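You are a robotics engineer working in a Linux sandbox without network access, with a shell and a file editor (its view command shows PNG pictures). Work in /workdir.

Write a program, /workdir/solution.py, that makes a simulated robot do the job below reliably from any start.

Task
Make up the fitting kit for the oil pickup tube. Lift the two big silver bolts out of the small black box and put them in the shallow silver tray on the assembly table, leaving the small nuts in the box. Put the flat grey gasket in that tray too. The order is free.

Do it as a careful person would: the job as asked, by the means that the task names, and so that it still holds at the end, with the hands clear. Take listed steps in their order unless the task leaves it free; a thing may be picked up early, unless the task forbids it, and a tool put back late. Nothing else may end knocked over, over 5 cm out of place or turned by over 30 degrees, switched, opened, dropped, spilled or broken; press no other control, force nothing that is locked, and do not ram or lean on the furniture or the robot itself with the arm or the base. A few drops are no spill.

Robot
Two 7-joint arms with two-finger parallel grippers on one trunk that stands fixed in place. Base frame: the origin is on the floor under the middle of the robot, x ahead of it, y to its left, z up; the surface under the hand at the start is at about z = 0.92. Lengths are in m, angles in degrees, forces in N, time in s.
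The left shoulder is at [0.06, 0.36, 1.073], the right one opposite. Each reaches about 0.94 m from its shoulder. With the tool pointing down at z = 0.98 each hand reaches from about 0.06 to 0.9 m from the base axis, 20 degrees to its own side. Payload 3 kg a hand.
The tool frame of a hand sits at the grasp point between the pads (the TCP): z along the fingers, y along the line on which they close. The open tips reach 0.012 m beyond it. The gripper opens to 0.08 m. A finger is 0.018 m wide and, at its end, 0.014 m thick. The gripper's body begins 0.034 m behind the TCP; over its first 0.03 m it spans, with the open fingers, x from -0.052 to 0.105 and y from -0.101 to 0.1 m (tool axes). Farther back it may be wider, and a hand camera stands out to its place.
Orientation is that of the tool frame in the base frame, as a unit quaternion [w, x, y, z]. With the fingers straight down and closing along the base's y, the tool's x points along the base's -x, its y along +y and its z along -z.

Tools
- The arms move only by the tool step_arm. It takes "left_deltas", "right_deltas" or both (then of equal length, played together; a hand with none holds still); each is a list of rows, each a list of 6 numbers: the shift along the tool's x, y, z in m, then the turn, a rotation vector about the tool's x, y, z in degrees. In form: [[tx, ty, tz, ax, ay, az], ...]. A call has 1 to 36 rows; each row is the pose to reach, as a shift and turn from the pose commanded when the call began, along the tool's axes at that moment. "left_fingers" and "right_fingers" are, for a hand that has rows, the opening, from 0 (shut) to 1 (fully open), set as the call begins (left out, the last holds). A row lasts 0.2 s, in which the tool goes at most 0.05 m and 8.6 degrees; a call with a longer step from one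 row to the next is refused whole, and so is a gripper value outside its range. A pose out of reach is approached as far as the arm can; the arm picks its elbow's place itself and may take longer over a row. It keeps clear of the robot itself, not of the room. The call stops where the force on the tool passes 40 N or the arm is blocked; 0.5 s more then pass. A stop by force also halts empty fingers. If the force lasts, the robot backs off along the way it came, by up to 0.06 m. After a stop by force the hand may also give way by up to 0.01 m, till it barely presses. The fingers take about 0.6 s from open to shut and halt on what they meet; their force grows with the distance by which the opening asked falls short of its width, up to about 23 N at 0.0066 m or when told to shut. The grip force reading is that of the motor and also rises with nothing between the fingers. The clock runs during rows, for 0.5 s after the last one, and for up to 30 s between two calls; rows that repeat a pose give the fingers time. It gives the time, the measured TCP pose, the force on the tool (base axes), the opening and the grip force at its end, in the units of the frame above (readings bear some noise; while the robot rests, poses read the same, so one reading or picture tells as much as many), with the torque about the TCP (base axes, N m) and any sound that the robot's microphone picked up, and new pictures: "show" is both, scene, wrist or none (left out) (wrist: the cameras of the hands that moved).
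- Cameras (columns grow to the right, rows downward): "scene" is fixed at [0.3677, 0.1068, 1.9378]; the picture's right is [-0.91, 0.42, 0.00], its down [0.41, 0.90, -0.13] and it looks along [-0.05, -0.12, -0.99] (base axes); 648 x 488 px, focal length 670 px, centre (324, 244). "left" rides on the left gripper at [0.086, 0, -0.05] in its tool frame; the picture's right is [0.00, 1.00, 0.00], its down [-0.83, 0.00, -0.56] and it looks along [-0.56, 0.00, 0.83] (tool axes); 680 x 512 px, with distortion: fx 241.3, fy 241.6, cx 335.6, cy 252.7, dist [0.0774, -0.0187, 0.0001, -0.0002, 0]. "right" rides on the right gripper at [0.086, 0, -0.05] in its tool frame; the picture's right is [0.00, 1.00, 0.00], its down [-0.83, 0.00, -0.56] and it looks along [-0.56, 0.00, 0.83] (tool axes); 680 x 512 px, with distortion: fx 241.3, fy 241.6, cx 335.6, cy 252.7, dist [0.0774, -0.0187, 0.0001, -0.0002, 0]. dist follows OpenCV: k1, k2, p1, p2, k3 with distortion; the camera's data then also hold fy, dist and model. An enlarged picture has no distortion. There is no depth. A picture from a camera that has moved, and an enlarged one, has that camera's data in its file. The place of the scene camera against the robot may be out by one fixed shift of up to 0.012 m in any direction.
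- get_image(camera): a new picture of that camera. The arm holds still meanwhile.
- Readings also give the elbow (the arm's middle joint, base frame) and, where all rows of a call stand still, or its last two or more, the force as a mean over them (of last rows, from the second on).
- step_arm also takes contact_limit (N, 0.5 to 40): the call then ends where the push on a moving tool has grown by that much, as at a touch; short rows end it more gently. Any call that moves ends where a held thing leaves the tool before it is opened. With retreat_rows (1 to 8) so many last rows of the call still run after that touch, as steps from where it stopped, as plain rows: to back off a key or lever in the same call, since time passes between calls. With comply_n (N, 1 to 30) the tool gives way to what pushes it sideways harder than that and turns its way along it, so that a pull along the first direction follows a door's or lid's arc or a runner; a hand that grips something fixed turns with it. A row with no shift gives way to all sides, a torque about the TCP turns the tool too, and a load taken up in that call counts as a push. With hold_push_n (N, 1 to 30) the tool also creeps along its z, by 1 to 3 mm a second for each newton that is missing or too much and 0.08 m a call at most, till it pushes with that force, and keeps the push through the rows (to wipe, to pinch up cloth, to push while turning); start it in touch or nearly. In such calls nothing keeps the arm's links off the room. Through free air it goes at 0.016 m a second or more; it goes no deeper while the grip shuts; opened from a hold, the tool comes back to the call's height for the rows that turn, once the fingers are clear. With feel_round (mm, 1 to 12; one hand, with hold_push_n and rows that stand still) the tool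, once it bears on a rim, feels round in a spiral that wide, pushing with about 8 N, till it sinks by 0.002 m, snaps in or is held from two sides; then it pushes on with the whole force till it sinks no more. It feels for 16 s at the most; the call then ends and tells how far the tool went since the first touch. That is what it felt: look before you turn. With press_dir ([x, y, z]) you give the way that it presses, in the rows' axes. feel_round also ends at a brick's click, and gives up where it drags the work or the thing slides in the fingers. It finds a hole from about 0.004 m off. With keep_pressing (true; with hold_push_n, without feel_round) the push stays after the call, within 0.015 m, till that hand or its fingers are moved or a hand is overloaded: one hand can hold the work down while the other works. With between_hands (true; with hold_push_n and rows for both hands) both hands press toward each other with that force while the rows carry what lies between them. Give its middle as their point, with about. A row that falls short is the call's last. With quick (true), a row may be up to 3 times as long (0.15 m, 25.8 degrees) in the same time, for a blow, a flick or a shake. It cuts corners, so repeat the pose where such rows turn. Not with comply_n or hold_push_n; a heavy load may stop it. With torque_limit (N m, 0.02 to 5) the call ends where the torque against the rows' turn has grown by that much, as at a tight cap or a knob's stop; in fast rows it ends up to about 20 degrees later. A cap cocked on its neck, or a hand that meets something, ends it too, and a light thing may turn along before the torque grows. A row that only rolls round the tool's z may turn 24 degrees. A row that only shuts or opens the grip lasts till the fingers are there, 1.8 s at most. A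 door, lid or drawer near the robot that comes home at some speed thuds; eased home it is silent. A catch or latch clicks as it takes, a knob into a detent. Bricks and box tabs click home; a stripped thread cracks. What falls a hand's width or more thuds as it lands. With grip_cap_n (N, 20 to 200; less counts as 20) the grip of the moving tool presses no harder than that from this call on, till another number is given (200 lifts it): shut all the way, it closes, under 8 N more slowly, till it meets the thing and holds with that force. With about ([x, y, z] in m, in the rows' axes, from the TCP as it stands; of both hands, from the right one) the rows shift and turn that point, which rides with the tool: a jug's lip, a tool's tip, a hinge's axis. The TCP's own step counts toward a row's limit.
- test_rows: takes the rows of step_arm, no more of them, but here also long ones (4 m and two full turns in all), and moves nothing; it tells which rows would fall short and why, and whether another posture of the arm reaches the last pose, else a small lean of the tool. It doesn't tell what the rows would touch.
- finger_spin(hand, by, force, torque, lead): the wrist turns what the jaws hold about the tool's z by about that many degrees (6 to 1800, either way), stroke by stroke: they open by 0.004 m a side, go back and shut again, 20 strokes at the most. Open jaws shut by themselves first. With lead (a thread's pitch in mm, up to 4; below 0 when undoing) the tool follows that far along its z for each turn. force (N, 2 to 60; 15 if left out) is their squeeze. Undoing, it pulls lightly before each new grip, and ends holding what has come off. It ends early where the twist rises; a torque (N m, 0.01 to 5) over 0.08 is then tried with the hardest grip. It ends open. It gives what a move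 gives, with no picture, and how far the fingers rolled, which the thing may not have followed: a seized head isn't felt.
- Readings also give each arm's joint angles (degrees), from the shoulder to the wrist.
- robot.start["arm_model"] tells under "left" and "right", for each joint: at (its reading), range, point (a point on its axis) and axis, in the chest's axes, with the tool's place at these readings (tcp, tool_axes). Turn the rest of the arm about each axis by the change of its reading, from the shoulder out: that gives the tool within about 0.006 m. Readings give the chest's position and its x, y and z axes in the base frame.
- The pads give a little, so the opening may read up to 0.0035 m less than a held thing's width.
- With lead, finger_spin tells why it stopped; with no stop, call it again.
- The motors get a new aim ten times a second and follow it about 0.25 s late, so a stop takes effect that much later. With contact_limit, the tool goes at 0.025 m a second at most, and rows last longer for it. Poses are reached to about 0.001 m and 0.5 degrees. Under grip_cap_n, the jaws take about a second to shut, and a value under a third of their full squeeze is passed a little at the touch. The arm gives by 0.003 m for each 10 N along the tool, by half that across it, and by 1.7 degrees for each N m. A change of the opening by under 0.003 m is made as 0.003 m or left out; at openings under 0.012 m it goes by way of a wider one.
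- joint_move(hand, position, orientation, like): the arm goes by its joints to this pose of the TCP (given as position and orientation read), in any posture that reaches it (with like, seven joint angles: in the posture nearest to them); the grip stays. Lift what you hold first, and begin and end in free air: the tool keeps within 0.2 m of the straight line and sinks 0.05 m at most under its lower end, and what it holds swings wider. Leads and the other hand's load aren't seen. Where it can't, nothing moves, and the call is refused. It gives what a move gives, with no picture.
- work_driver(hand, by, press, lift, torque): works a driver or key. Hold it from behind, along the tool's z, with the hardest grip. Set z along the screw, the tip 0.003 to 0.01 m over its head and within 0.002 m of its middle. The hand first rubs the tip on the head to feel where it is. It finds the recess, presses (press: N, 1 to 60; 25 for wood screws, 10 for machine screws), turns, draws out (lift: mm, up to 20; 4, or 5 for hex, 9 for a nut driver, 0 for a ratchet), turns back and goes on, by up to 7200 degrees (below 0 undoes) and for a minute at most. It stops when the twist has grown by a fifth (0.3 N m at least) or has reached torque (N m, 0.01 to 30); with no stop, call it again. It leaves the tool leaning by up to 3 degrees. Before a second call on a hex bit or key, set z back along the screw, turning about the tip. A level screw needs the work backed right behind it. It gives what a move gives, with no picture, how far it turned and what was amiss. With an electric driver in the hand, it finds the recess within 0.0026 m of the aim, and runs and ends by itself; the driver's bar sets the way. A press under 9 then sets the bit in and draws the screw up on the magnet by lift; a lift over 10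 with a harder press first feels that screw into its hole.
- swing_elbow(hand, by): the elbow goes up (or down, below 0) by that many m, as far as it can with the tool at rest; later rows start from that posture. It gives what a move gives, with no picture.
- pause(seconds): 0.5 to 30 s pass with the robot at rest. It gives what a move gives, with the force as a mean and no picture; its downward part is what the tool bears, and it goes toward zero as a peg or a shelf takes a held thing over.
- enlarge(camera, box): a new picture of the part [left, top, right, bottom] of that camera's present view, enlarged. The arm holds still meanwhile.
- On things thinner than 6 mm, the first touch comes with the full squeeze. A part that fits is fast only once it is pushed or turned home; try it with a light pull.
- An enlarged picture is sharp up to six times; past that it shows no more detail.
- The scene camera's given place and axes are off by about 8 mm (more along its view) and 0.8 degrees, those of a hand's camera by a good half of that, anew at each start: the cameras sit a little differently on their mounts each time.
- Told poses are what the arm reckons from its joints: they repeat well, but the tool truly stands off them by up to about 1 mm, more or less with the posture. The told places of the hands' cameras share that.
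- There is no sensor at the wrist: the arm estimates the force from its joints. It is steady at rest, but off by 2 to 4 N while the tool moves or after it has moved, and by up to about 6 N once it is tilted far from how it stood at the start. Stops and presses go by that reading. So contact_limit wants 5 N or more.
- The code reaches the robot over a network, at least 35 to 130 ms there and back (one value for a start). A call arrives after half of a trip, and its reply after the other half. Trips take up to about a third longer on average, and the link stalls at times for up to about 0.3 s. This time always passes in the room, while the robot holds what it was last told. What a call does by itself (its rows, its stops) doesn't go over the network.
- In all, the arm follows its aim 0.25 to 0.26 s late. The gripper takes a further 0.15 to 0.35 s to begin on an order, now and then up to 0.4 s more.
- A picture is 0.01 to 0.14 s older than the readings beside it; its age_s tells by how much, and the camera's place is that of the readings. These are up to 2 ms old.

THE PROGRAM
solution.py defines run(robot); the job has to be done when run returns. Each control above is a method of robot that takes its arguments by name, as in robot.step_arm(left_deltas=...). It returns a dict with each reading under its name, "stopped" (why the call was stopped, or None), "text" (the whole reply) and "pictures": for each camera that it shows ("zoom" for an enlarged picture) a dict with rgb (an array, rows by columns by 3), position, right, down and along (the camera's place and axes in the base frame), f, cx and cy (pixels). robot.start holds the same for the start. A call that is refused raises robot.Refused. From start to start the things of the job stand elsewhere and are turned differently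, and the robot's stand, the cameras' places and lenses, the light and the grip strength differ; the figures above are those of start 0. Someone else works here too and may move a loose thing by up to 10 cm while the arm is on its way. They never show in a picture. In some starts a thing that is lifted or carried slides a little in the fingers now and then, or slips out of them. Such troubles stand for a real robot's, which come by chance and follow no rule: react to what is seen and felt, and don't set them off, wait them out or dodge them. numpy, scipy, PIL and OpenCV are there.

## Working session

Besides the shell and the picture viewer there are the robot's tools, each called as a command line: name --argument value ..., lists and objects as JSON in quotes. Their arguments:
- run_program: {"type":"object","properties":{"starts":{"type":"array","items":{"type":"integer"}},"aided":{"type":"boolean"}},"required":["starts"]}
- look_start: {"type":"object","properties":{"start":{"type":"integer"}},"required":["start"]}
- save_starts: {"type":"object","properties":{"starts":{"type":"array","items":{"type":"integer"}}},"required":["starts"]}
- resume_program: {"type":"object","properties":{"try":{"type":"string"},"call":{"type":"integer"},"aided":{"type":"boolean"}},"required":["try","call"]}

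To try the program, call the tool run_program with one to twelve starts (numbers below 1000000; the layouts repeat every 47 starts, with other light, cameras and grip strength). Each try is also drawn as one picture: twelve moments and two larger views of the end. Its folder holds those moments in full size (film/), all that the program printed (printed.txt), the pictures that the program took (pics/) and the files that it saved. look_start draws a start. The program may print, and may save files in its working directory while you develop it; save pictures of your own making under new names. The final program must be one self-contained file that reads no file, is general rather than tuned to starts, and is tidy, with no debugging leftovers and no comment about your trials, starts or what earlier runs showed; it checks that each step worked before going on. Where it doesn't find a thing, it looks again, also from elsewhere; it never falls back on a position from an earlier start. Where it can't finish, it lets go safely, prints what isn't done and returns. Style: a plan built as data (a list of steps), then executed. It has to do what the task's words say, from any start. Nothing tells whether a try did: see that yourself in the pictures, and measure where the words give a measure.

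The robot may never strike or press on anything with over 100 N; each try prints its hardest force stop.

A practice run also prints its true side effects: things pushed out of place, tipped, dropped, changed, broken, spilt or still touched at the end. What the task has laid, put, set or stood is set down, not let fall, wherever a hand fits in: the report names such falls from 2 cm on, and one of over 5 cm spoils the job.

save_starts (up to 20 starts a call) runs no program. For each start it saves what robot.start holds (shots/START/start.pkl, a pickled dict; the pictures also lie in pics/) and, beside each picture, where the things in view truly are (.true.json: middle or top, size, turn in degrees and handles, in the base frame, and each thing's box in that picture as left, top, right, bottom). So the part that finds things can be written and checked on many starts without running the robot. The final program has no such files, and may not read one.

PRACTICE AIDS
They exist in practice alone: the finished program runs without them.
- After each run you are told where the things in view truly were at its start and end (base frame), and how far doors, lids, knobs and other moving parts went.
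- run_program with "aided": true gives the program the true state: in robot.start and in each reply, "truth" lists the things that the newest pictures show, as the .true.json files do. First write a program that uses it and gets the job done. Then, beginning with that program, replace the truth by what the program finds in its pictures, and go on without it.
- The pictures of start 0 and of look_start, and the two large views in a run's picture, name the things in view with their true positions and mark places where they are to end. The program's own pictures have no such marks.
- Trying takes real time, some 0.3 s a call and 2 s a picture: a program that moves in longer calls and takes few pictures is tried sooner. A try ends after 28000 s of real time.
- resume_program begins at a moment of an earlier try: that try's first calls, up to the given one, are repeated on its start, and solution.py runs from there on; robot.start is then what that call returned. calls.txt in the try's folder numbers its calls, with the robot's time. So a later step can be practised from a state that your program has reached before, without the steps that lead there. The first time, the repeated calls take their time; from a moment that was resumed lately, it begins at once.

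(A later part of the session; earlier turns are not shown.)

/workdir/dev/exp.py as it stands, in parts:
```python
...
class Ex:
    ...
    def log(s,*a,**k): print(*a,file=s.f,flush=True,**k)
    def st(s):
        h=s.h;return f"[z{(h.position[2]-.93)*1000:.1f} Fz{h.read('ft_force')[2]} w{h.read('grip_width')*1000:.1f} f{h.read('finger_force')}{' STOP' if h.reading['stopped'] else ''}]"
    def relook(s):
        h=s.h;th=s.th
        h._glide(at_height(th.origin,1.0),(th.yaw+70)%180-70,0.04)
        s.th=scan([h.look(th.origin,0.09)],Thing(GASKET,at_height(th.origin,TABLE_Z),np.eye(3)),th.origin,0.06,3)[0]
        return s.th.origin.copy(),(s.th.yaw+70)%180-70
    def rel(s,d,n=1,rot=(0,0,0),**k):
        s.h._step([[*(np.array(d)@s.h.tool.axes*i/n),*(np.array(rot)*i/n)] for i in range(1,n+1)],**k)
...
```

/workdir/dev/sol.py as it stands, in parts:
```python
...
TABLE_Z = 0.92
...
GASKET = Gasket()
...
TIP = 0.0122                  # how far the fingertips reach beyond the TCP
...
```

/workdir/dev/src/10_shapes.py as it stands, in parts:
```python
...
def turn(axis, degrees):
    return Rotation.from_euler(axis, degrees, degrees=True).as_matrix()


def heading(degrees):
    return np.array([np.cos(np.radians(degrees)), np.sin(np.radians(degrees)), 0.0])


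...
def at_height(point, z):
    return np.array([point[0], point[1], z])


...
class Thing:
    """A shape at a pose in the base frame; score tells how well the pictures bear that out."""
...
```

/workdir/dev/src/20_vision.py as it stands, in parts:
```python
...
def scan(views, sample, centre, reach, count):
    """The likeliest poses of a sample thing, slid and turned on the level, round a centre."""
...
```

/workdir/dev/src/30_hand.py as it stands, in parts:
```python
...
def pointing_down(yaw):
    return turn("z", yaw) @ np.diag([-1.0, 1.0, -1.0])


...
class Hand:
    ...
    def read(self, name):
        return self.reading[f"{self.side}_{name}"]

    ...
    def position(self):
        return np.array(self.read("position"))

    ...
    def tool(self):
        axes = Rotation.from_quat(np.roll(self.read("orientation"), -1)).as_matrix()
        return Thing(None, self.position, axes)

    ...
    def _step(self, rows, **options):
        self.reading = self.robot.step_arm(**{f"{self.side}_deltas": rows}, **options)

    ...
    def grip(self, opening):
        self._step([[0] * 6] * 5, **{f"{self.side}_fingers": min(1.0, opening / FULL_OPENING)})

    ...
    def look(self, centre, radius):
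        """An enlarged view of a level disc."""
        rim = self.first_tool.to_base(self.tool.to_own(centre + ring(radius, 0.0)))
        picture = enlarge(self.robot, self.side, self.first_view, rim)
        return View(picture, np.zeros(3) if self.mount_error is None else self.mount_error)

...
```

run_program --starts '[0,1,2,3]' --aided true

```text
start 0: the program ran to its end; ended at 348 s after 265 calls; force stops 8, the hardest at 40 N; side effects: none; picture: runs/009_start0/film.png
truly, at the start (base frame, m): flange bolt middle [0.365, -0.03, 0.947], turned -90.0 degrees; parts tray middle [0.436, 0.183, 0.935], turned 46.0 degrees; flange bolt middle [0.315, 0.03, 0.947], turned -90.0 degrees; flange gasket middle [0.578, -0.2, 0.921], turned 119.0 degrees; nut middle [0.305, -0.035, 0.928], turned -90.0 degrees; nut middle [0.375, 0.035, 0.928], turned -90.0 degrees; nut middle [0.34, 0.0, 0.928], turned -90.0 degrees; empty plastic bag middle [0.656, 0.012, 0.925], its own corners [[0.611, 0.058, 0.938], [0.587, 0.03, 0.923], [0.696, -0.044, 0.92], [0.725, -0.006, 0.922]], 71% lying open; oil pickup tube middle [0.795, -0.073, 0.938], turned -90.0 degrees; parts tray middle [0.34, 0.0, 0.947], turned -90.0 degrees; sponge middle [0.535, 0.5, 0.936]; long flange bolt middle [0.878, -0.149, 0.945], turned -56.0 degrees; long flange bolt middle [0.879, -0.133, 0.945], turned -67.0 degrees; long flange bolt middle [0.88, -0.117, 0.945], turned -81.0 degrees; long flange bolt middle [0.879, -0.102, 0.945], turned -76.0 degrees; dead blow mallet middle [0.734, 0.433, 0.951], turned -89.0 degrees
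truly, at the end (base frame, m): flange bolt middle [0.365, -0.03, 0.947], turned -90.0 degrees; parts tray middle [0.436, 0.183, 0.935], turned 46.0 degrees; flange bolt middle [0.315, 0.03, 0.947], turned -90.0 degrees; flange gasket middle [0.57, -0.18, 0.921], turned -51.0 degrees; nut middle [0.305, -0.035, 0.928], turned -90.0 degrees; nut middle [0.375, 0.035, 0.928], turned -90.0 degrees; nut middle [0.34, 0.0, 0.928], turned -90.0 degrees; empty plastic bag middle [0.656, 0.012, 0.925], its own corners [[0.611, 0.058, 0.938], [0.587, 0.03, 0.923], [0.696, -0.044, 0.92], [0.725, -0.006, 0.922]], 71% lying open; oil pickup tube middle [0.795, -0.073, 0.938], turned -90.0 degrees; parts tray middle [0.34, 0.0, 0.947], turned -90.0 degrees; seal bag middle [0.681, 0.094, 0.923], turned -90.0 degrees; long flange bolt middle [0.878, -0.149, 0.945], turned -56.0 degrees; long flange bolt middle [0.879, -0.133, 0.945], turned -67.0 degrees; long flange bolt middle [0.88, -0.117, 0.945], turned -81.0 degrees; long flange bolt middle [0.879, -0.102, 0.945], turned -76.0 degrees; sponge middle [0.535, 0.5, 0.936]

start 1: the program ran to its end; ended at 391 s after 275 calls; force stops 0; side effects: empty bag is still touched; picture: runs/009_start1/film.png
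truly, at the start (base frame, m): flange bolt middle [0.415, -0.03, 0.947], turned -90.0 degrees; parts tray middle [0.561, 0.193, 0.935], turned 120.0 degrees; flange bolt middle [0.365, 0.03, 0.947], turned -90.0 degrees; flange gasket middle [0.671, -0.139, 0.921], turned 145.0 degrees; nut middle [0.355, -0.035, 0.928], turned -90.0 degrees; nut middle [0.39, 0.0, 0.928], turned -90.0 degrees; sponge middle [0.585, 0.5, 0.936]; parts tray middle [0.39, 0.0, 0.947], turned -90.0 degrees; empty plastic bag middle [0.706, 0.012, 0.925], its own corners [[0.661, 0.058, 0.938], [0.637, 0.03, 0.923], [0.746, -0.044, 0.92], [0.775, -0.006, 0.922]], 71% lying open; oil pickup tube middle [0.845, -0.073, 0.938], turned -90.0 degrees; dead blow mallet middle [0.784, 0.433, 0.951], turned -89.0 degrees; seal bag middle [0.731, 0.094, 0.923], turned -90.0 degrees; long flange bolt middle [0.928, -0.149, 0.945], turned -56.0 degrees; long flange bolt middle [0.929, -0.133, 0.945], turned -67.0 degrees; long flange bolt middle [0.93, -0.117, 0.945], turned -81.0 degrees
truly, at the end (base frame, m): flange bolt middle [0.415, -0.03, 0.947], turned -90.0 degrees; parts tray middle [0.561, 0.193, 0.935], turned 120.0 degrees; flange bolt middle [0.365, 0.03, 0.947], turned -90.0 degrees; flange gasket middle [0.715, -0.034, 0.921], turned 135.0 degrees; nut middle [0.355, -0.035, 0.928], turned -90.0 degrees; nut middle [0.39, 0.0, 0.928], turned -90.0 degrees; empty plastic bag middle [0.714, 0.018, 0.925], its own corners [[0.66, 0.061, 0.932], [0.645, 0.016, 0.922], [0.759, -0.033, 0.921], [0.785, 0.011, 0.923]], 73% lying open; seal bag middle [0.731, 0.094, 0.923], turned -90.0 degrees; oil pickup tube middle [0.845, -0.073, 0.938], turned -90.0 degrees; short flange bolt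 middle [1.01, -0.049, 0.933], turned -52.0 degrees; short flange bolt middle [1.012, -0.034, 0.933], turned -75.0 degrees; short flange bolt middle [1.012, -0.019, 0.933], turned -33.0 degrees; short flange bolt middle [1.013, -0.004, 0.933], turned -32.0 degrees; short flange bolt middle [1.015, 0.012, 0.933], turned -83.0 degrees; thick flange bolt middle [1.007, 0.053, 0.935], turned -84.0 degrees; flange bolt middle [1.02, -0.078, 0.939], turned -74.0 degrees

start 2: the program ran to its end; ended at 62 s after 60 calls; force stops 1, the hardest at 40 N; side effects: tube gasket is still touched; picture: runs/009_start2/film.png
truly, at the start (base frame, m): flange bolt middle [0.415, -0.03, 0.947], turned -90.0 degrees; parts tray middle [0.445, 0.185, 0.935], turned -139.0 degrees; flange bolt middle [0.365, 0.03, 0.947], turned -90.0 degrees; flange gasket middle [0.576, -0.112, 0.921], turned -5.0 degrees; nut middle [0.355, -0.035, 0.928], turned -90.0 degrees; nut middle [0.425, 0.035, 0.928], turned -90.0 degrees; nut middle [0.39, 0.0, 0.928], turned -90.0 degrees; empty plastic bag middle [0.706, 0.012, 0.925], its own corners [[0.661, 0.058, 0.938], [0.637, 0.03, 0.923], [0.746, -0.044, 0.92], [0.775, -0.006, 0.922]], 71% lying open; oil pickup tube middle [0.845, -0.073, 0.938], turned -90.0 degrees; sponge middle [0.585, 0.5, 0.936]; dead blow mallet middle [0.784, 0.433, 0.951], turned -89.0 degrees; parts tray middle [0.39, 0.0, 0.947], turned -90.0 degrees; seal bag middle [0.731, 0.094, 0.923], turned -90.0 degrees; long flange bolt middle [0.929, -0.133, 0.945], turned -67.0 degrees; long flange bolt middle [0.928, -0.149, 0.945], turned -56.0 degrees; long flange bolt middle [0.93, -0.117, 0.945], turned -81.0 degrees
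truly, at the end (base frame, m): flange bolt middle [0.415, -0.03, 0.947], turned -90.0 degrees; parts tray middle [0.445, 0.185, 0.935], turned -139.0 degrees; flange bolt middle [0.365, 0.03, 0.947], turned -90.0 degrees; flange gasket middle [0.575, -0.129, 0.921], turned -7.0 degrees; nut middle [0.355, -0.035, 0.928], turned -90.0 degrees; nut middle [0.425, 0.035, 0.928], turned -90.0 degrees; nut middle [0.39, 0.0, 0.928], turned -90.0 degrees; empty plastic bag middle [0.706, 0.012, 0.925], its own corners [[0.661, 0.058, 0.938], [0.637, 0.03, 0.923], [0.746, -0.044, 0.92], [0.775, -0.006, 0.922]], 71% lying open; parts tray middle [0.39, 0.0, 0.947], turned -90.0 degrees; seal bag middle [0.731, 0.094, 0.923], turned -90.0 degrees; oil pickup tube middle [0.845, -0.073, 0.938], turned -90.0 degrees; sponge middle [0.585, 0.5, 0.936]; long flange bolt middle [0.929, -0.133, 0.945], turned -67.0 degrees; long flange bolt middle [0.928, -0.149, 0.945], turned -56.0 degrees; long flange bolt middle [0.929, -0.102, 0.945], turned -76.0 degrees; long flange bolt middle [0.93, -0.117, 0.945], turned -81.0 degrees

start 3: the program ran to its end; ended at 352 s after 262 calls; force stops 11, the hardest at 40 N; side effects: none; picture: runs/009_start3/film.png
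truly, at the start (base frame, m): flange bolt middle [0.415, -0.03, 0.947], turned -90.0 degrees; parts tray middle [0.538, 0.204, 0.935], turned -34.0 degrees; flange bolt middle [0.365, 0.03, 0.947], turned -90.0 degrees; flange gasket middle [0.586, -0.103, 0.921], turned -10.0 degrees; nut middle [0.355, -0.035, 0.928], turned -90.0 degrees; nut middle [0.425, 0.035, 0.928], turned -90.0 degrees; nut middle [0.39, 0.0, 0.928], turned -90.0 degrees; parts tray middle [0.39, 0.0, 0.947], turned -90.0 degrees; empty plastic bag middle [0.706, 0.012, 0.925], its own corners [[0.661, 0.058, 0.938], [0.637, 0.03, 0.923], [0.746, -0.044, 0.92], [0.775, -0.006, 0.922]], 71% lying open; sponge middle [0.585, 0.5, 0.936]; oil pickup tube middle [0.845, -0.073, 0.938], turned -90.0 degrees; seal bag middle [0.731, 0.094, 0.923], turned -90.0 degrees; dead blow mallet middle [0.784, 0.433, 0.951], turned -89.0 degrees
truly, at the end (base frame, m): flange bolt middle [0.415, -0.03, 0.947], turned -90.0 degrees; parts tray middle [0.538, 0.204, 0.935], turned -34.0 degrees; flange bolt middle [0.365, 0.03, 0.947], turned -90.0 degrees; flange gasket middle [0.574, -0.183, 0.921], turned -15.0 degrees; nut middle [0.355, -0.035, 0.928], turned -90.0 degrees; nut middle [0.425, 0.035, 0.928], turned -90.0 degrees; nut middle [0.39, 0.0, 0.928], turned -90.0 degrees; empty plastic bag middle [0.706, 0.012, 0.925], its own corners [[0.661, 0.058, 0.938], [0.637, 0.03, 0.923], [0.746, -0.044, 0.92], [0.775, -0.006, 0.922]], 71% lying open; parts tray middle [0.39, 0.0, 0.947], turned -90.0 degrees; oil pickup tube middle [0.845, -0.073, 0.938], turned -90.0 degrees; seal bag middle [0.731, 0.094, 0.923], turned -90.0 degrees; sponge middle [0.585, 0.5, 0.936]; long flange bolt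 middle [0.928, -0.149, 0.945], turned -56.0 degrees; long flange bolt middle [0.929, -0.133, 0.945], turned -67.0 degrees; long flange bolt middle [0.93, -0.117, 0.945], turned -81.0 degrees; fuel injector middle [0.575, 0.73, 0.995], turned -90.0 degrees
```

```bash
cd /workdir; for s in 0 1 2 3; do cat runs/009_start$s/log.txt; echo; done
```

```text
== hover z3.3w36.9:no z3.5w36.9:no z2.5w36.9:HELD z3.5w36.9:no miss [z3.9 Fz0.6 w34.2 f0.0] z3.3w36.9:no z3.3w36.9:no 
== yaw8 miss [z3.8 Fz4.9 w33.8 f0.1] z2.7w37.2:HELD z2.5w37.2:HELD z2.3w36.9:no z2.4w37.2:HELD miss [z2.4 Fz0.2 w42.9 f0.0 STOP] miss [z3.9 Fz3.7 w35.0 f0.0 STOP] 
== yaw20 z2.8w36.9:HELD z2.6w36.9:HELD z4.1w39.1:no z2.4w36.9:no z2.4w36.9:no z2.4w36.9:no z2.3w37.2:HELD 
== diag miss [z2.6 Fz2.0 w51.7 f0.1] miss [z2.3 Fz0.1 w51.7 f0.1] miss [z2.7 Fz-2.1 w57.8 f0.8 STOP] miss [z2.4 Fz2.2 w51.7 f0.1] miss [z2.2 Fz1.8 w51.7 f0.2] miss [z2.4 Fz-1.5 w51.7 f0.0 STOP] z2.7w60.8:no 
== base z2.4w37.2:no z4.3w41.0:no z2.6w36.9:no z2.4w36.9:no z2.5w36.9:no miss [z3.8 Fz3.4 w33.8 f0.1] z2.6w36.9:no 

== dragy z2.7w37.0:no z2.8w37.0:no miss [z4.1 Fz2.8 w35.0 f0.0] z3.0w37.0:no miss [z4.2 Fz3.4 w34.3 f0.2] z2.7w37.0:no z2.7w37.0:HELD 
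== dragx z2.7w37.0:no miss [z4.4 Fz3.5 w33.8 f0.0] miss [z4.4 Fz4.2 w35.2 f0.2] z3.0w37.0:no miss [z4.2 Fz5.1 w33.8 f0.0] z2.9w37.0:no z2.5w37.0:no 
== wait z2.7w37.0:no z2.9w37.0:no z2.8w36.8:no z3.0w37.0:HELD miss [z4.0 Fz3.2 w33.8 f0.1] miss [z4.2 Fz4.0 w33.8 f0.1] miss [z4.2 Fz3.6 w35.0 f0.0] 
== rollup miss [z4.1 Fz3.0 w34.0 f0.1] miss [z4.0 Fz2.9 w35.0 f0.1] z2.7w37.0:HELD miss [z4.1 Fz4.0 w34.7 f0.2] z2.7w37.0:no miss [z4.2 Fz4.1 w34.0 f0.0] miss [z4.1 Fz1.8 w34.0 f0.1] 
== pitchup miss [z4.3 Fz3.6 w34.0 f0.1] z3.3w37.0:HELD miss [z4.5 Fz1.1 w34.0 f0.3] miss [z4.7 Fz3.8 w34.3 f0.3] z3.7w37.0:HELD miss [z4.2 Fz2.6 w34.0 f0.0] miss [z4.6 Fz3.1 w34.0 f0.8] 
== 35 [z2.1 Fz2.2 w37.1 f8.6] pose [-0.4 -0.3 12.5] [-0.2 -0.6] 0.67
[z2.1 Fz2.3 w37.1 f7.9] pose [-0.4 -0.3 12.5] [-0.2 -0.7] 0.67
[z2.2 Fz0.3 w37.1 f7.6] pose [-0.5 -0.3 12.6] [-0.2 -0.7] 0.67
[z2.7 Fz0.1 w37.0 f7.5] pose [-0.7 -0.3 13.1] [-0.3 -1.6] 0.64
[z3.1 Fz0.3 w37.0 f7.8] pose [-1.1 -0.4 13.7] [-0.3 -2.1] 0.64
[z3.5 Fz0.6 w34.2 f0.1 STOP] pose [-0.8 -1.1 14.5] [ 0.  -0.6] 0.62
== 35 [z3.3 Fz4.1 w35.4 f0.2] pose [-0.6 -1.3 14. ] [-0.1 -0.7] 0.65
[z3.3 Fz3.9 w35.4 f0.7] pose [-0.6 -1.3 14. ] [-0.1 -0.7] 0.65
== 36.3 [z2.1 Fz1.4 w37.4 f2.7] pose [-0.2 -0.2 12.9] [ 0.3 -0. ] 0.68
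[z2.1 Fz1.5 w37.4 f3.3] pose [-0.2 -0.2 12.9] [ 0.3 -0. ] 0.68
[z2.1 Fz-1.2 w37.5 f2.6] pose [-0.2 -0.1 12.9] [ 0.3 -0.3] 0.68
[z2.2 Fz-1.0 w37.4 f3.1] pose [-0.1 -0.1 12.9] [ 0.3 -0.1] 0.67
[z3.5 Fz-1.1 w37.3 f2.9] pose [-0.  -0.  14.1] [ 0.2 -1.3] 0.66
[z3.4 Fz-0.9 w37.2 f2.3] pose [-0.  -0.  14.2] [ 0.3 -0.6] 0.66
[z4.5 Fz-1.3 w36.4 f0.0 STOP] pose [-0.4 -0.3 15.3] [ 0.4 -0.5] 0.66
== 30 [z3.4 Fz3.0 w30.4 f0.0 STOP] pose [-0.9 -3.8 14. ] [ 0.5 -1.2] 0.55
[z3.4 Fz2.0 w44.5 f0.0] pose [-4.4 -3.  17. ] [1.6 3.2] 0.24


== fast z3.4w37.0:HELD miss [z4.8 Fz1.5 w34.0 f0.2 STOP] miss [z4.5 Fz5.3 w34.2 f0.1] miss [z4.7 Fz4.7 w34.0 f0.0] miss [z4.6 Fz5.8 w34.0 f0.0] miss [z4.9 Fz1.8 w24.9 f0.0 STOP] z3.8w37.0:no 
== faster miss [z4.7 Fz2.5 w40.8 f0.2 STOP] z3.3w37.0:HELD z3.3w37.0:no z3.0w37.0:no z3.1w37.0:no z3.5w37.0:HELD z3.4w37.0:no 
== slow miss [z4.6 Fz5.3 w34.0 f0.1] z4.8w38.1:no z3.4w37.0:no z3.2w37.0:no miss [z4.7 Fz1.2 w34.0 f0.0 STOP] miss [z4.7 Fz4.9 w34.0 f0.1] miss [z4.7 Fz2.6 w34.3 f0.0 STOP] 
== roll+.7 z3.7w37.0:no miss [z4.5 Fz4.8 w37.0 f0.4 STOP] miss [z4.4 Fz3.2 w34.9 f0.4 STOP] z3.5w37.0:no miss [z4.5 Fz1.8 w34.2 f0.0] z3.4w37.0:no miss [z4.6 Fz4.6 w34.0 f0.0] 
== roll-.7 z3.3w37.0:HELD z3.3w37.0:HELD miss [z4.7 Fz2.1 w34.0 f0.0 STOP] z3.3w37.0:HELD z3.7w37.0:no z3.6w37.0:no z3.2w37.0:no 
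```

```bash
cd /workdir; cat > solution.py <<'E'
import sys,os; sys.path.insert(0,'/workdir/dev')
from exp import *
def run(robot):
    K=int(os.getcwd().split('start')[-1])
    e=Ex(robot);h=e.h
    def goto(p,axes,n=None,**k):
        t=h.tool;d=np.r_[(p-t.origin)@t.axes,Rotation.from_matrix(t.axes.T@axes).as_rotvec(degrees=True)]
        n=n or int(max(np.linalg.norm(d[:3])/0.02,np.linalg.norm(d[3:])/8))+1
        h._step(np.outer(np.arange(1,n+1)/n,d).tolist(),**k)
    def held(): return h.read('finger_force')>1 and h.read('grip_width')>0.025
    lift=lambda:e.rel([0,0,0.008],4)
    def pitchup(a): return lambda:(h._step([[0,0,0,0,-a*i/6,0] for i in range(1,7)],about=[0.009*np.sign(a),0,0.0122]),lift())
    V={3:{'pitchup8':dict(post=pitchup(8)),'pitchup-20':dict(post=pitchup(-20)),'roll-1.2':dict(roll=-1.2)},
       2:{'yaw8':dict(dyaw=8,asks=[43,40,35]),'off30':dict(dx=0.03,asks=[41,38,33]),'pitch40':dict(pitch=40)},
       16:{'yaw4':dict(dyaw=4,asks=[40.5,35]),'light':dict(asks=[43,40,36.6],post=lambda:e.rel([0,0,0.02],1)),'hard':dict(asks=[39.5,36.3,30],post=lambda:e.rel([0,0,0.02],1))},
       }[K]
    for name,v in V.items():
        e.log('\n==',name,end=' ');need=True
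        for rep in range(9):
            if need or 'dyaw' in v or 'dx' in v:
                goto(at_height(h.position,max(h.position[2],0.98)),pointing_down(h.yaw));p,yaw=e.relook();need=False
            ax=pointing_down(yaw+v.get('dyaw',0)*(-1)**rep)@turn('y',-v.get('pitch',0))@turn('x',v.get('roll',0))
            corner=ax@[0.0088*np.sign(v.get('pitch',0)),0,TIP]
            if v.get('pitch'):
                ax=pointing_down(yaw)@turn('y',v['pitch']);corner=ax@[-0.0088,0,TIP]
            q=at_height(p+heading(yaw)*v.get('dx',0),TABLE_Z)-corner
            goto(q+[0,0,0.005],ax,right_fingers=0.046/0.08)
            goto(q-[0,0,0.004],ax,5,contact_limit=7)
            for a in v.get('asks',[42.8,39.5,35]): h.grip(a/1000)
            if not held(): e.log('miss',e.st(),end=' ');need=True;e.rel([0,0,0.005]);h.grip(0.05);continue
            w=h.read('grip_width');z=h.position[2]-q[2]
            v.get('post',lift)()
            ok=held()
            if ok: e.rel([0,0,0],8)
            e.log(f"z{z*1000:.1f}w{w*1000:.1f}:{'HELD' if held() else 'late' if ok else 'no'}",end=' ')
            if held():
                e.log(f"(w{h.read('grip_width')*1000:.1f})",end=' ')
                goto(q-[0,0,0.001],ax,6,contact_limit=7)
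            h.grip(0.046)
E
```

```text
(no output)
```

run_program --starts '[2,3,16]' --aided true

```text
start 2: the program ran to its end; ended at 375 s after 280 calls; force stops 10, the hardest at 47 N; side effects: none; picture: runs/010_start2/film.png
truly, at the start (base frame, m): flange bolt middle [0.415, -0.03, 0.947], turned -90.0 degrees; parts tray middle [0.445, 0.185, 0.935], turned -139.0 degrees; flange bolt middle [0.365, 0.03, 0.947], turned -90.0 degrees; flange gasket middle [0.576, -0.112, 0.921], turned -5.0 degrees; nut middle [0.355, -0.035, 0.928], turned -90.0 degrees; nut middle [0.425, 0.035, 0.928], turned -90.0 degrees; nut middle [0.39, 0.0, 0.928], turned -90.0 degrees; empty plastic bag middle [0.706, 0.012, 0.925], its own corners [[0.661, 0.058, 0.938], [0.637, 0.03, 0.923], [0.746, -0.044, 0.92], [0.775, -0.006, 0.922]], 71% lying open; oil pickup tube middle [0.845, -0.073, 0.938], turned -90.0 degrees; sponge middle [0.585, 0.5, 0.936]; dead blow mallet middle [0.784, 0.433, 0.951], turned -89.0 degrees; parts tray middle [0.39, 0.0, 0.947], turned -90.0 degrees; seal bag middle [0.731, 0.094, 0.923], turned -90.0 degrees; long flange bolt middle [0.929, -0.133, 0.945], turned -67.0 degrees; long flange bolt middle [0.928, -0.149, 0.945], turned -56.0 degrees; long flange bolt middle [0.93, -0.117, 0.945], turned -81.0 degrees
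truly, at the end (base frame, m): flange bolt middle [0.403, -0.02, 0.947], turned -95.0 degrees; parts tray middle [0.445, 0.185, 0.935], turned -139.0 degrees; flange bolt middle [0.352, 0.046, 0.947], turned -97.0 degrees; flange gasket middle [0.464, -0.032, 0.921], turned -136.0 degrees; nut middle [0.342, -0.02, 0.928], turned -97.0 degrees; nut middle [0.415, 0.043, 0.928], turned -98.0 degrees; nut middle [0.378, 0.012, 0.928], turned -96.0 degrees; parts tray middle [0.372, 0.012, 0.947], turned -99.0 degrees; empty plastic bag middle [0.706, 0.012, 0.925], its own corners [[0.661, 0.058, 0.938], [0.637, 0.03, 0.923], [0.746, -0.044, 0.92], [0.775, -0.006, 0.922]], 71% lying open; seal bag middle [0.731, 0.094, 0.923], turned -90.0 degrees; sponge middle [0.585, 0.5, 0.936]; oil pickup tube middle [0.845, -0.073, 0.938], turned -90.0 degrees; piston middle [0.67, 0.62, 0.972], turned -70.0 degrees; tappet middle [0.657, 0.71, 0.947], turned -90.0 degrees

start 3: the program ran to its end; ended at 352 s after 249 calls; force stops 5, the hardest at 40 N; side effects: none; picture: runs/010_start3/film.png
truly, at the start (base frame, m): flange bolt middle [0.415, -0.03, 0.947], turned -90.0 degrees; parts tray middle [0.538, 0.204, 0.935], turned -34.0 degrees; flange bolt middle [0.365, 0.03, 0.947], turned -90.0 degrees; flange gasket middle [0.586, -0.103, 0.921], turned -10.0 degrees; nut middle [0.355, -0.035, 0.928], turned -90.0 degrees; nut middle [0.425, 0.035, 0.928], turned -90.0 degrees; nut middle [0.39, 0.0, 0.928], turned -90.0 degrees; parts tray middle [0.39, 0.0, 0.947], turned -90.0 degrees; empty plastic bag middle [0.706, 0.012, 0.925], its own corners [[0.661, 0.058, 0.938], [0.637, 0.03, 0.923], [0.746, -0.044, 0.92], [0.775, -0.006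, 0.922]], 71% lying open; sponge middle [0.585, 0.5, 0.936]; oil pickup tube middle [0.845, -0.073, 0.938], turned -90.0 degrees; seal bag middle [0.731, 0.094, 0.923], turned -90.0 degrees; dead blow mallet middle [0.784, 0.433, 0.951], turned -89.0 degrees
truly, at the end (base frame, m): flange bolt middle [0.415, -0.03, 0.947], turned -90.0 degrees; parts tray middle [0.538, 0.204, 0.935], turned -34.0 degrees; flange bolt middle [0.365, 0.03, 0.947], turned -90.0 degrees; flange gasket middle [0.587, -0.117, 0.921], turned -16.0 degrees; nut middle [0.355, -0.035, 0.928], turned -90.0 degrees; nut middle [0.425, 0.035, 0.928], turned -90.0 degrees; nut middle [0.39, 0.0, 0.928], turned -90.0 degrees; empty plastic bag middle [0.706, 0.012, 0.925], its own corners [[0.661, 0.058, 0.938], [0.637, 0.03, 0.923], [0.746, -0.044, 0.92], [0.775, -0.006, 0.922]], 71% lying open; parts tray middle [0.39, 0.0, 0.947], turned -90.0 degrees; oil pickup tube middle [0.845, -0.073, 0.938], turned -90.0 degrees; seal bag middle [0.731, 0.094, 0.923], turned -90.0 degrees; long flange bolt middle [0.929, -0.133, 0.945], turned -67.0 degrees; long flange bolt middle [0.928, -0.149, 0.945], turned -56.0 degrees; long flange bolt middle [0.93, -0.117, 0.945], turned -81.0 degrees; sponge middle [0.585, 0.5, 0.936]; fuel injector middle [0.575, 0.73, 0.995], turned -90.0 degrees

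start 16: the program ran to its end; ended at 362 s after 259 calls; force stops 5, the hardest at 40 N; side effects: none; picture: runs/010_start16/film.png
truly, at the start (base frame, m): flange bolt middle [0.365, 0.02, 0.947], turned -90.0 degrees; parts tray middle [0.517, 0.198, 0.935], turned -95.0 degrees; flange bolt middle [0.315, 0.08, 0.947], turned -90.0 degrees; flange gasket middle [0.571, -0.127, 0.921], turned -21.0 degrees; nut middle [0.305, 0.015, 0.928], turned -90.0 degrees; nut middle [0.375, 0.085, 0.928], turned -90.0 degrees; nut middle [0.34, 0.05, 0.928], turned -90.0 degrees; empty plastic bag middle [0.656, 0.062, 0.925], its own corners [[0.611, 0.108, 0.938], [0.587, 0.08, 0.923], [0.696, 0.006, 0.92], [0.725, 0.044, 0.922]], 71% lying open; parts tray middle [0.34, 0.05, 0.947], turned -90.0 degrees; oil pickup tube middle [0.795, -0.023, 0.938], turned -90.0 degrees; seal bag middle [0.681, 0.144, 0.923], turned -90.0 degrees; sponge middle [0.535, 0.55, 0.936]; dead blow mallet middle [0.734, 0.483, 0.951], turned -89.0 degrees; long flange bolt middle [0.878, -0.099, 0.945], turned -56.0 degrees; long flange bolt middle [0.879, -0.083, 0.945], turned -67.0 degrees; long flange bolt middle [0.88, -0.067, 0.945], turned -81.0 degrees
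truly, at the end (base frame, m): flange bolt middle [0.365, 0.02, 0.947], turned -90.0 degrees; parts tray middle [0.517, 0.198, 0.935], turned -95.0 degrees; flange bolt middle [0.315, 0.08, 0.947], turned -90.0 degrees; flange gasket middle [0.531, -0.188, 0.921], turned -56.0 degrees; nut middle [0.305, 0.015, 0.928], turned -90.0 degrees; nut middle [0.375, 0.085, 0.928], turned -90.0 degrees; nut middle [0.34, 0.05, 0.928], turned -90.0 degrees; empty plastic bag middle [0.656, 0.062, 0.925], its own corners [[0.611, 0.108, 0.938], [0.587, 0.08, 0.923], [0.696, 0.006, 0.92], [0.725, 0.044, 0.922]], 71% lying open; oil pickup tube middle [0.795, -0.023, 0.938], turned -90.0 degrees; parts tray middle [0.34, 0.05, 0.947], turned -90.0 degrees; sponge middle [0.535, 0.55, 0.936]; long flange bolt middle [0.878, -0.099, 0.945], turned -56.0 degrees; long flange bolt middle [0.879, -0.083, 0.945], turned -67.0 degrees; long flange bolt middle [0.88, -0.067, 0.945], turned -81.0 degrees; long flange bolt middle [0.879, -0.052, 0.945], turned -76.0 degrees; seal bag middle [0.681, 0.144, 0.923], turned -90.0 degrees
```

```bash
cd /workdir; for s in 2 3 16; do cat runs/010_start$s/log.txt; echo; done
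```

```text
== yaw8 z0.0w37.0:no z-0.1w37.1:HELD (w37.1) miss [z3.2 Fz2.8 w35.2 f0.0] z0.2w36.9:no z0.2w37.0:HELD (w37.0) z-0.1w37.0:no z0.0w37.1:HELD (w37.1) z-0.1w37.1:HELD (w37.1) miss [z3.5 Fz-0.4 w26.0 f0.1 STOP] 
== off30 miss [z2.2 Fz-1.0 w33.2 f0.0] miss [z2.4 Fz-0.9 w33.2 f0.2] miss [z2.1 Fz-1.9 w33.1 f0.1] miss [z2.3 Fz0.0 w33.1 f0.0] miss [z2.2 Fz-0.4 w33.1 f0.1] miss [z2.1 Fz-2.9 w33.1 f0.2] miss [z2.0 Fz-0.5 w33.1 f0.2] miss [z2.3 Fz-1.3 w33.1 f0.1] miss [z10.2 Fz2.9 w33.1 f0.1] 
== pitch40 miss [z53.0 Fz-0.1 w35.0 f0.2] miss [z52.7 Fz-0.1 w35.0 f0.0] miss [z52.1 Fz-0.7 w35.0 f0.1] miss [z21.4 Fz1.3 w35.0 f0.1] miss [z21.5 Fz-0.1 w35.0 f0.1] miss [z21.7 Fz-0.4 w35.0 f0.0] miss [z21.8 Fz1.2 w35.0 f0.1] miss [z21.4 Fz0.0 w35.0 f0.1] miss [z21.7 Fz0.2 w35.0 f0.0] 

== pitchup8 z1.5w37.0:no z1.0w37.2:no z1.3w37.2:HELD (w37.2) z1.5w37.2:no z1.6w37.2:no z1.3w37.2:no z1.2w37.2:no z1.6w37.2:no miss [z4.8 Fz2.9 w35.2 f0.2] 
== pitchup-20 miss [z4.9 Fz3.2 w35.1 f0.0] z1.4w37.2:no miss [z4.8 Fz3.6 w35.1 f0.1 STOP] z1.3w37.2:no z1.4w37.0:no z1.6w37.0:no miss [z4.7 Fz4.5 w35.1 f0.5 STOP] z1.5w37.0:no z1.5w37.0:no 
== roll-1.2 miss [z4.5 Fz0.5 w34.9 f0.1] miss [z4.4 Fz1.8 w35.1 f0.5] miss [z4.9 Fz4.0 w35.1 f0.2 STOP] miss [z4.3 Fz1.9 w35.1 f0.3] miss [z5.3 Fz0.3 w35.1 f0.1 STOP] miss [z5.1 Fz2.5 w34.9 f0.0 STOP] miss [z4.4 Fz1.6 w35.2 f0.4] miss [z4.4 Fz2.0 w35.2 f0.0] miss [z5.0 Fz3.9 w35.2 f0.0] 

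== yaw4 z0.2w37.2:HELD (w37.2) z0.3w37.2:HELD (w37.2) miss [z3.5 Fz4.5 w35.2 f0.0] z0.4w37.2:no z0.2w37.2:HELD (w37.2) z0.1w37.2:HELD (w37.2) miss [z3.8 Fz5.4 w35.2 f0.1] miss [z3.7 Fz4.2 w35.2 f0.1 STOP] miss [z3.8 Fz4.4 w35.2 f0.1 STOP] 
== light z1.0w36.3:no miss [z3.8 Fz1.9 w37.2 f0.0 STOP] miss [z3.8 Fz2.1 w37.0 f0.1 STOP] miss [z3.9 Fz3.1 w34.5 f0.3 STOP] z0.0w37.4:HELD (w37.4) z0.1w37.4:HELD (w37.4) z0.2w37.4:no z0.2w37.4:no z0.2w37.4:no 
== hard miss [z3.9 Fz3.3 w28.4 f0.1 STOP] miss [z3.8 Fz4.5 w28.4 f0.1 STOP] miss [z3.8 Fz2.6 w28.4 f0.0 STOP] miss [z3.7 Fz3.1 w28.4 f0.2 STOP] miss [z3.7 Fz1.3 w28.4 f0.1 STOP] miss [z3.9 Fz2.5 w28.4 f0.0 STOP] miss [z3.8 Fz1.5 w28.4 f0.0 STOP] z0.1w36.5:HELD (w36.5) z0.1w36.5:no 
```

```bash
cd /workdir; cat runs/007_start3/log.txt | cut -c1-100 | paste -sd' ' | sed 's/==/\n==/g'; cat > dev/exp2.py <<'E'
import os
from exp import *
def trials(robot,VV,N=10):
    K=int(os.getcwd().split('start')[-1])
    e=Ex(robot);h=e.h
    def goto(p,axes,n=None,**k):
        t=h.tool;d=np.r_[(p-t.origin)@t.axes,Rotation.from_matrix(t.axes.T@axes).as_rotvec(degrees=True)]
        n=n or int(max(np.linalg.norm(d[:3])/0.02,np.linalg.norm(d[3:])/8))+1
        h._step(np.outer(np.arange(1,n+1)/n,d).tolist(),**k)
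    def held(): return h.read('finger_force')>1 and h.read('grip_width')>0.025
    p,yaw=e.relook()
    for v in VV[K]:
        e.log('\n==',v,end=' ')
        for rep in range(N):
            goto(at_height(p,0.96),h.tool.axes,right_fingers=0.05/0.08)
            e.th=scan([h.look(e.th.origin,0.07)],Thing(GASKET,at_height(e.th.origin,TABLE_Z),np.eye(3)),e.th.origin,0.02,2)[0]
            p,yaw=e.th.origin.copy(),(e.th.yaw+70)%180-70
            a=v.get('pitch',0)
            ax=pointing_down(yaw+v.get('dyaw',0)*(-1)**rep)@turn('y',a)
            q=at_height(p+heading(yaw)*v.get('dx',0),TABLE_Z)-ax@[-0.0088*np.sign(a),0,TIP]
            goto(q+[0,0,0.005],ax,right_fingers=v.get('op',0.048)/0.08)
            goto(q-[0,0,0.004],ax,5,contact_limit=7)
            z0=h.position[2];S=''
            if v.get('push',0.001): e.rel([0,0,-v.get('push',0.001)],2)
            for a in v.get('asks',[40.5,35]):
                h._step([[0]*6]*5,right_fingers=a/80,**({'grip_cap_n':20} if v.get('cap') else {}))
                if h.reading['stopped']: S+='F' if '40 N' in h.reading['stopped'] else 'L'
            w=h.read('grip_width');z=h.position[2]-z0
            if not held(): e.log(f'miss{S}',end=' ');continue
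            e.rel([0,0,0.009],v.get('n',4))
            ok=held()
            if ok: h._step([[.02,0,0,0,0,0],[0,0,0,0,0,8],[0,.02,0,0,0,0],[0,0,-.01,0,0,0],[0]*6]*2)
            e.log(f"{z*1000:.1f}/{w*1000:.1f}{S}:{'HELD' if held() else 'late' if ok else 'no'}",end=' ')
            if held(): goto(q-[0,0,0.001],ax,6,contact_limit=7)
            h._step([[0]*6]*4,right_fingers=0.6,grip_cap_n=200)
E
cat > solution.py <<'E'
import sys; sys.path.insert(0,'/workdir/dev')
from exp2 import trials
def run(robot):
    trials(robot,{2:[dict(pitch=35),dict(pitch=35,cap=1,asks=[34])],3:[dict(dyaw=5),dict(dyaw=5,cap=1,asks=[35])],16:[dict(pitch=3,dyaw=5),dict(pitch=15)],
     22:[dict(dyaw=5,push=0.003,asks=[35]),dict(dyaw=12,push=0.002,op=0.052,asks=[35.5],cap=1)],17:[dict(pitch=1.5),dict(pitch=7,dx=-0.003)]})
E
```

```text
== 6 0.001 0.034 0.81 touch 0.9341 grip z 0.9354 Fz 6.2 w 0.0339 f 0.1  carried z 0.9596 Fz 0.4 w 0.0339 f 0.0  
== 10 0.001 0.034 0.78 touch 0.9346 grip z 0.9357 Fz 5.2 w 0.0339 f 0.1  carried z 0.9603 Fz 0.0 w 0.0339 f 0.1  
== 10 0 0.034 0.79 touch 0.9347 grip z 0.935 Fz 2.3 w 0.0369 f 8.6  carried z 0.9564 Fz -1.5 w 0.0339 f 0.2 g left the tool; 
== -10 0.001 0.034 0.76 touch 0.9347 grip z 0.9347 Fz 6.0 w 0.037 f 9.3  carried z 0.9582 Fz 0.0 w 0.0338 f 0.1 g left the tool; 
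== 15 0.001 0.034 0.78 touch 0.9353 grip z 0.9353 Fz 3.9 w 0.0369 f 8.7  carried z 0.958 Fz -0.7 w 0.0339 f 0.0 g left the tool; 
== 25 0.001 0.034 0.75 touch 0.9357 grip z 0.937 Fz 5.1 w 0.034 f 0.5  carried z 0.9596 Fz -1.5 w 0.0339 f 0.1  
== 10 0.001 0.0 0.79 touch 0.9345 grip z 0.9358 Fz 6.7 w 0.0 f 21.6  carried z 0.9608 Fz -0.5 w 0.0 f 21.4  in hand [-0.0011 -0.0029  0.0154] [-0.9 -8.7] 0.11 
== 10 0.001 0.036 0.78 touch 0.9347 grip z 0.9345 Fz 2.7 w 0.0374 f 3.6  carried z 0.956 Fz -1.7 w 0.0362 f 0.1 g left the tool; 
== 15 0.001 0.0 0.75 touch 0.9352 grip z 0.9364 Fz 5.5 w 0.0 f 19.7  carried z 0.9596 Fz 0.3 w 0.0 f 19.9  in hand [-0.0093 -0.001   0.0057] [  1.7 -14.2] 0.13 
== 15 0 0.035 0.79 touch 0.935 grip z 0.9364 Fz 2.4 w 0.0347 f 0.5  carried z 0.9596 Fz -0.8 w 0.0347 f 0.1 
```

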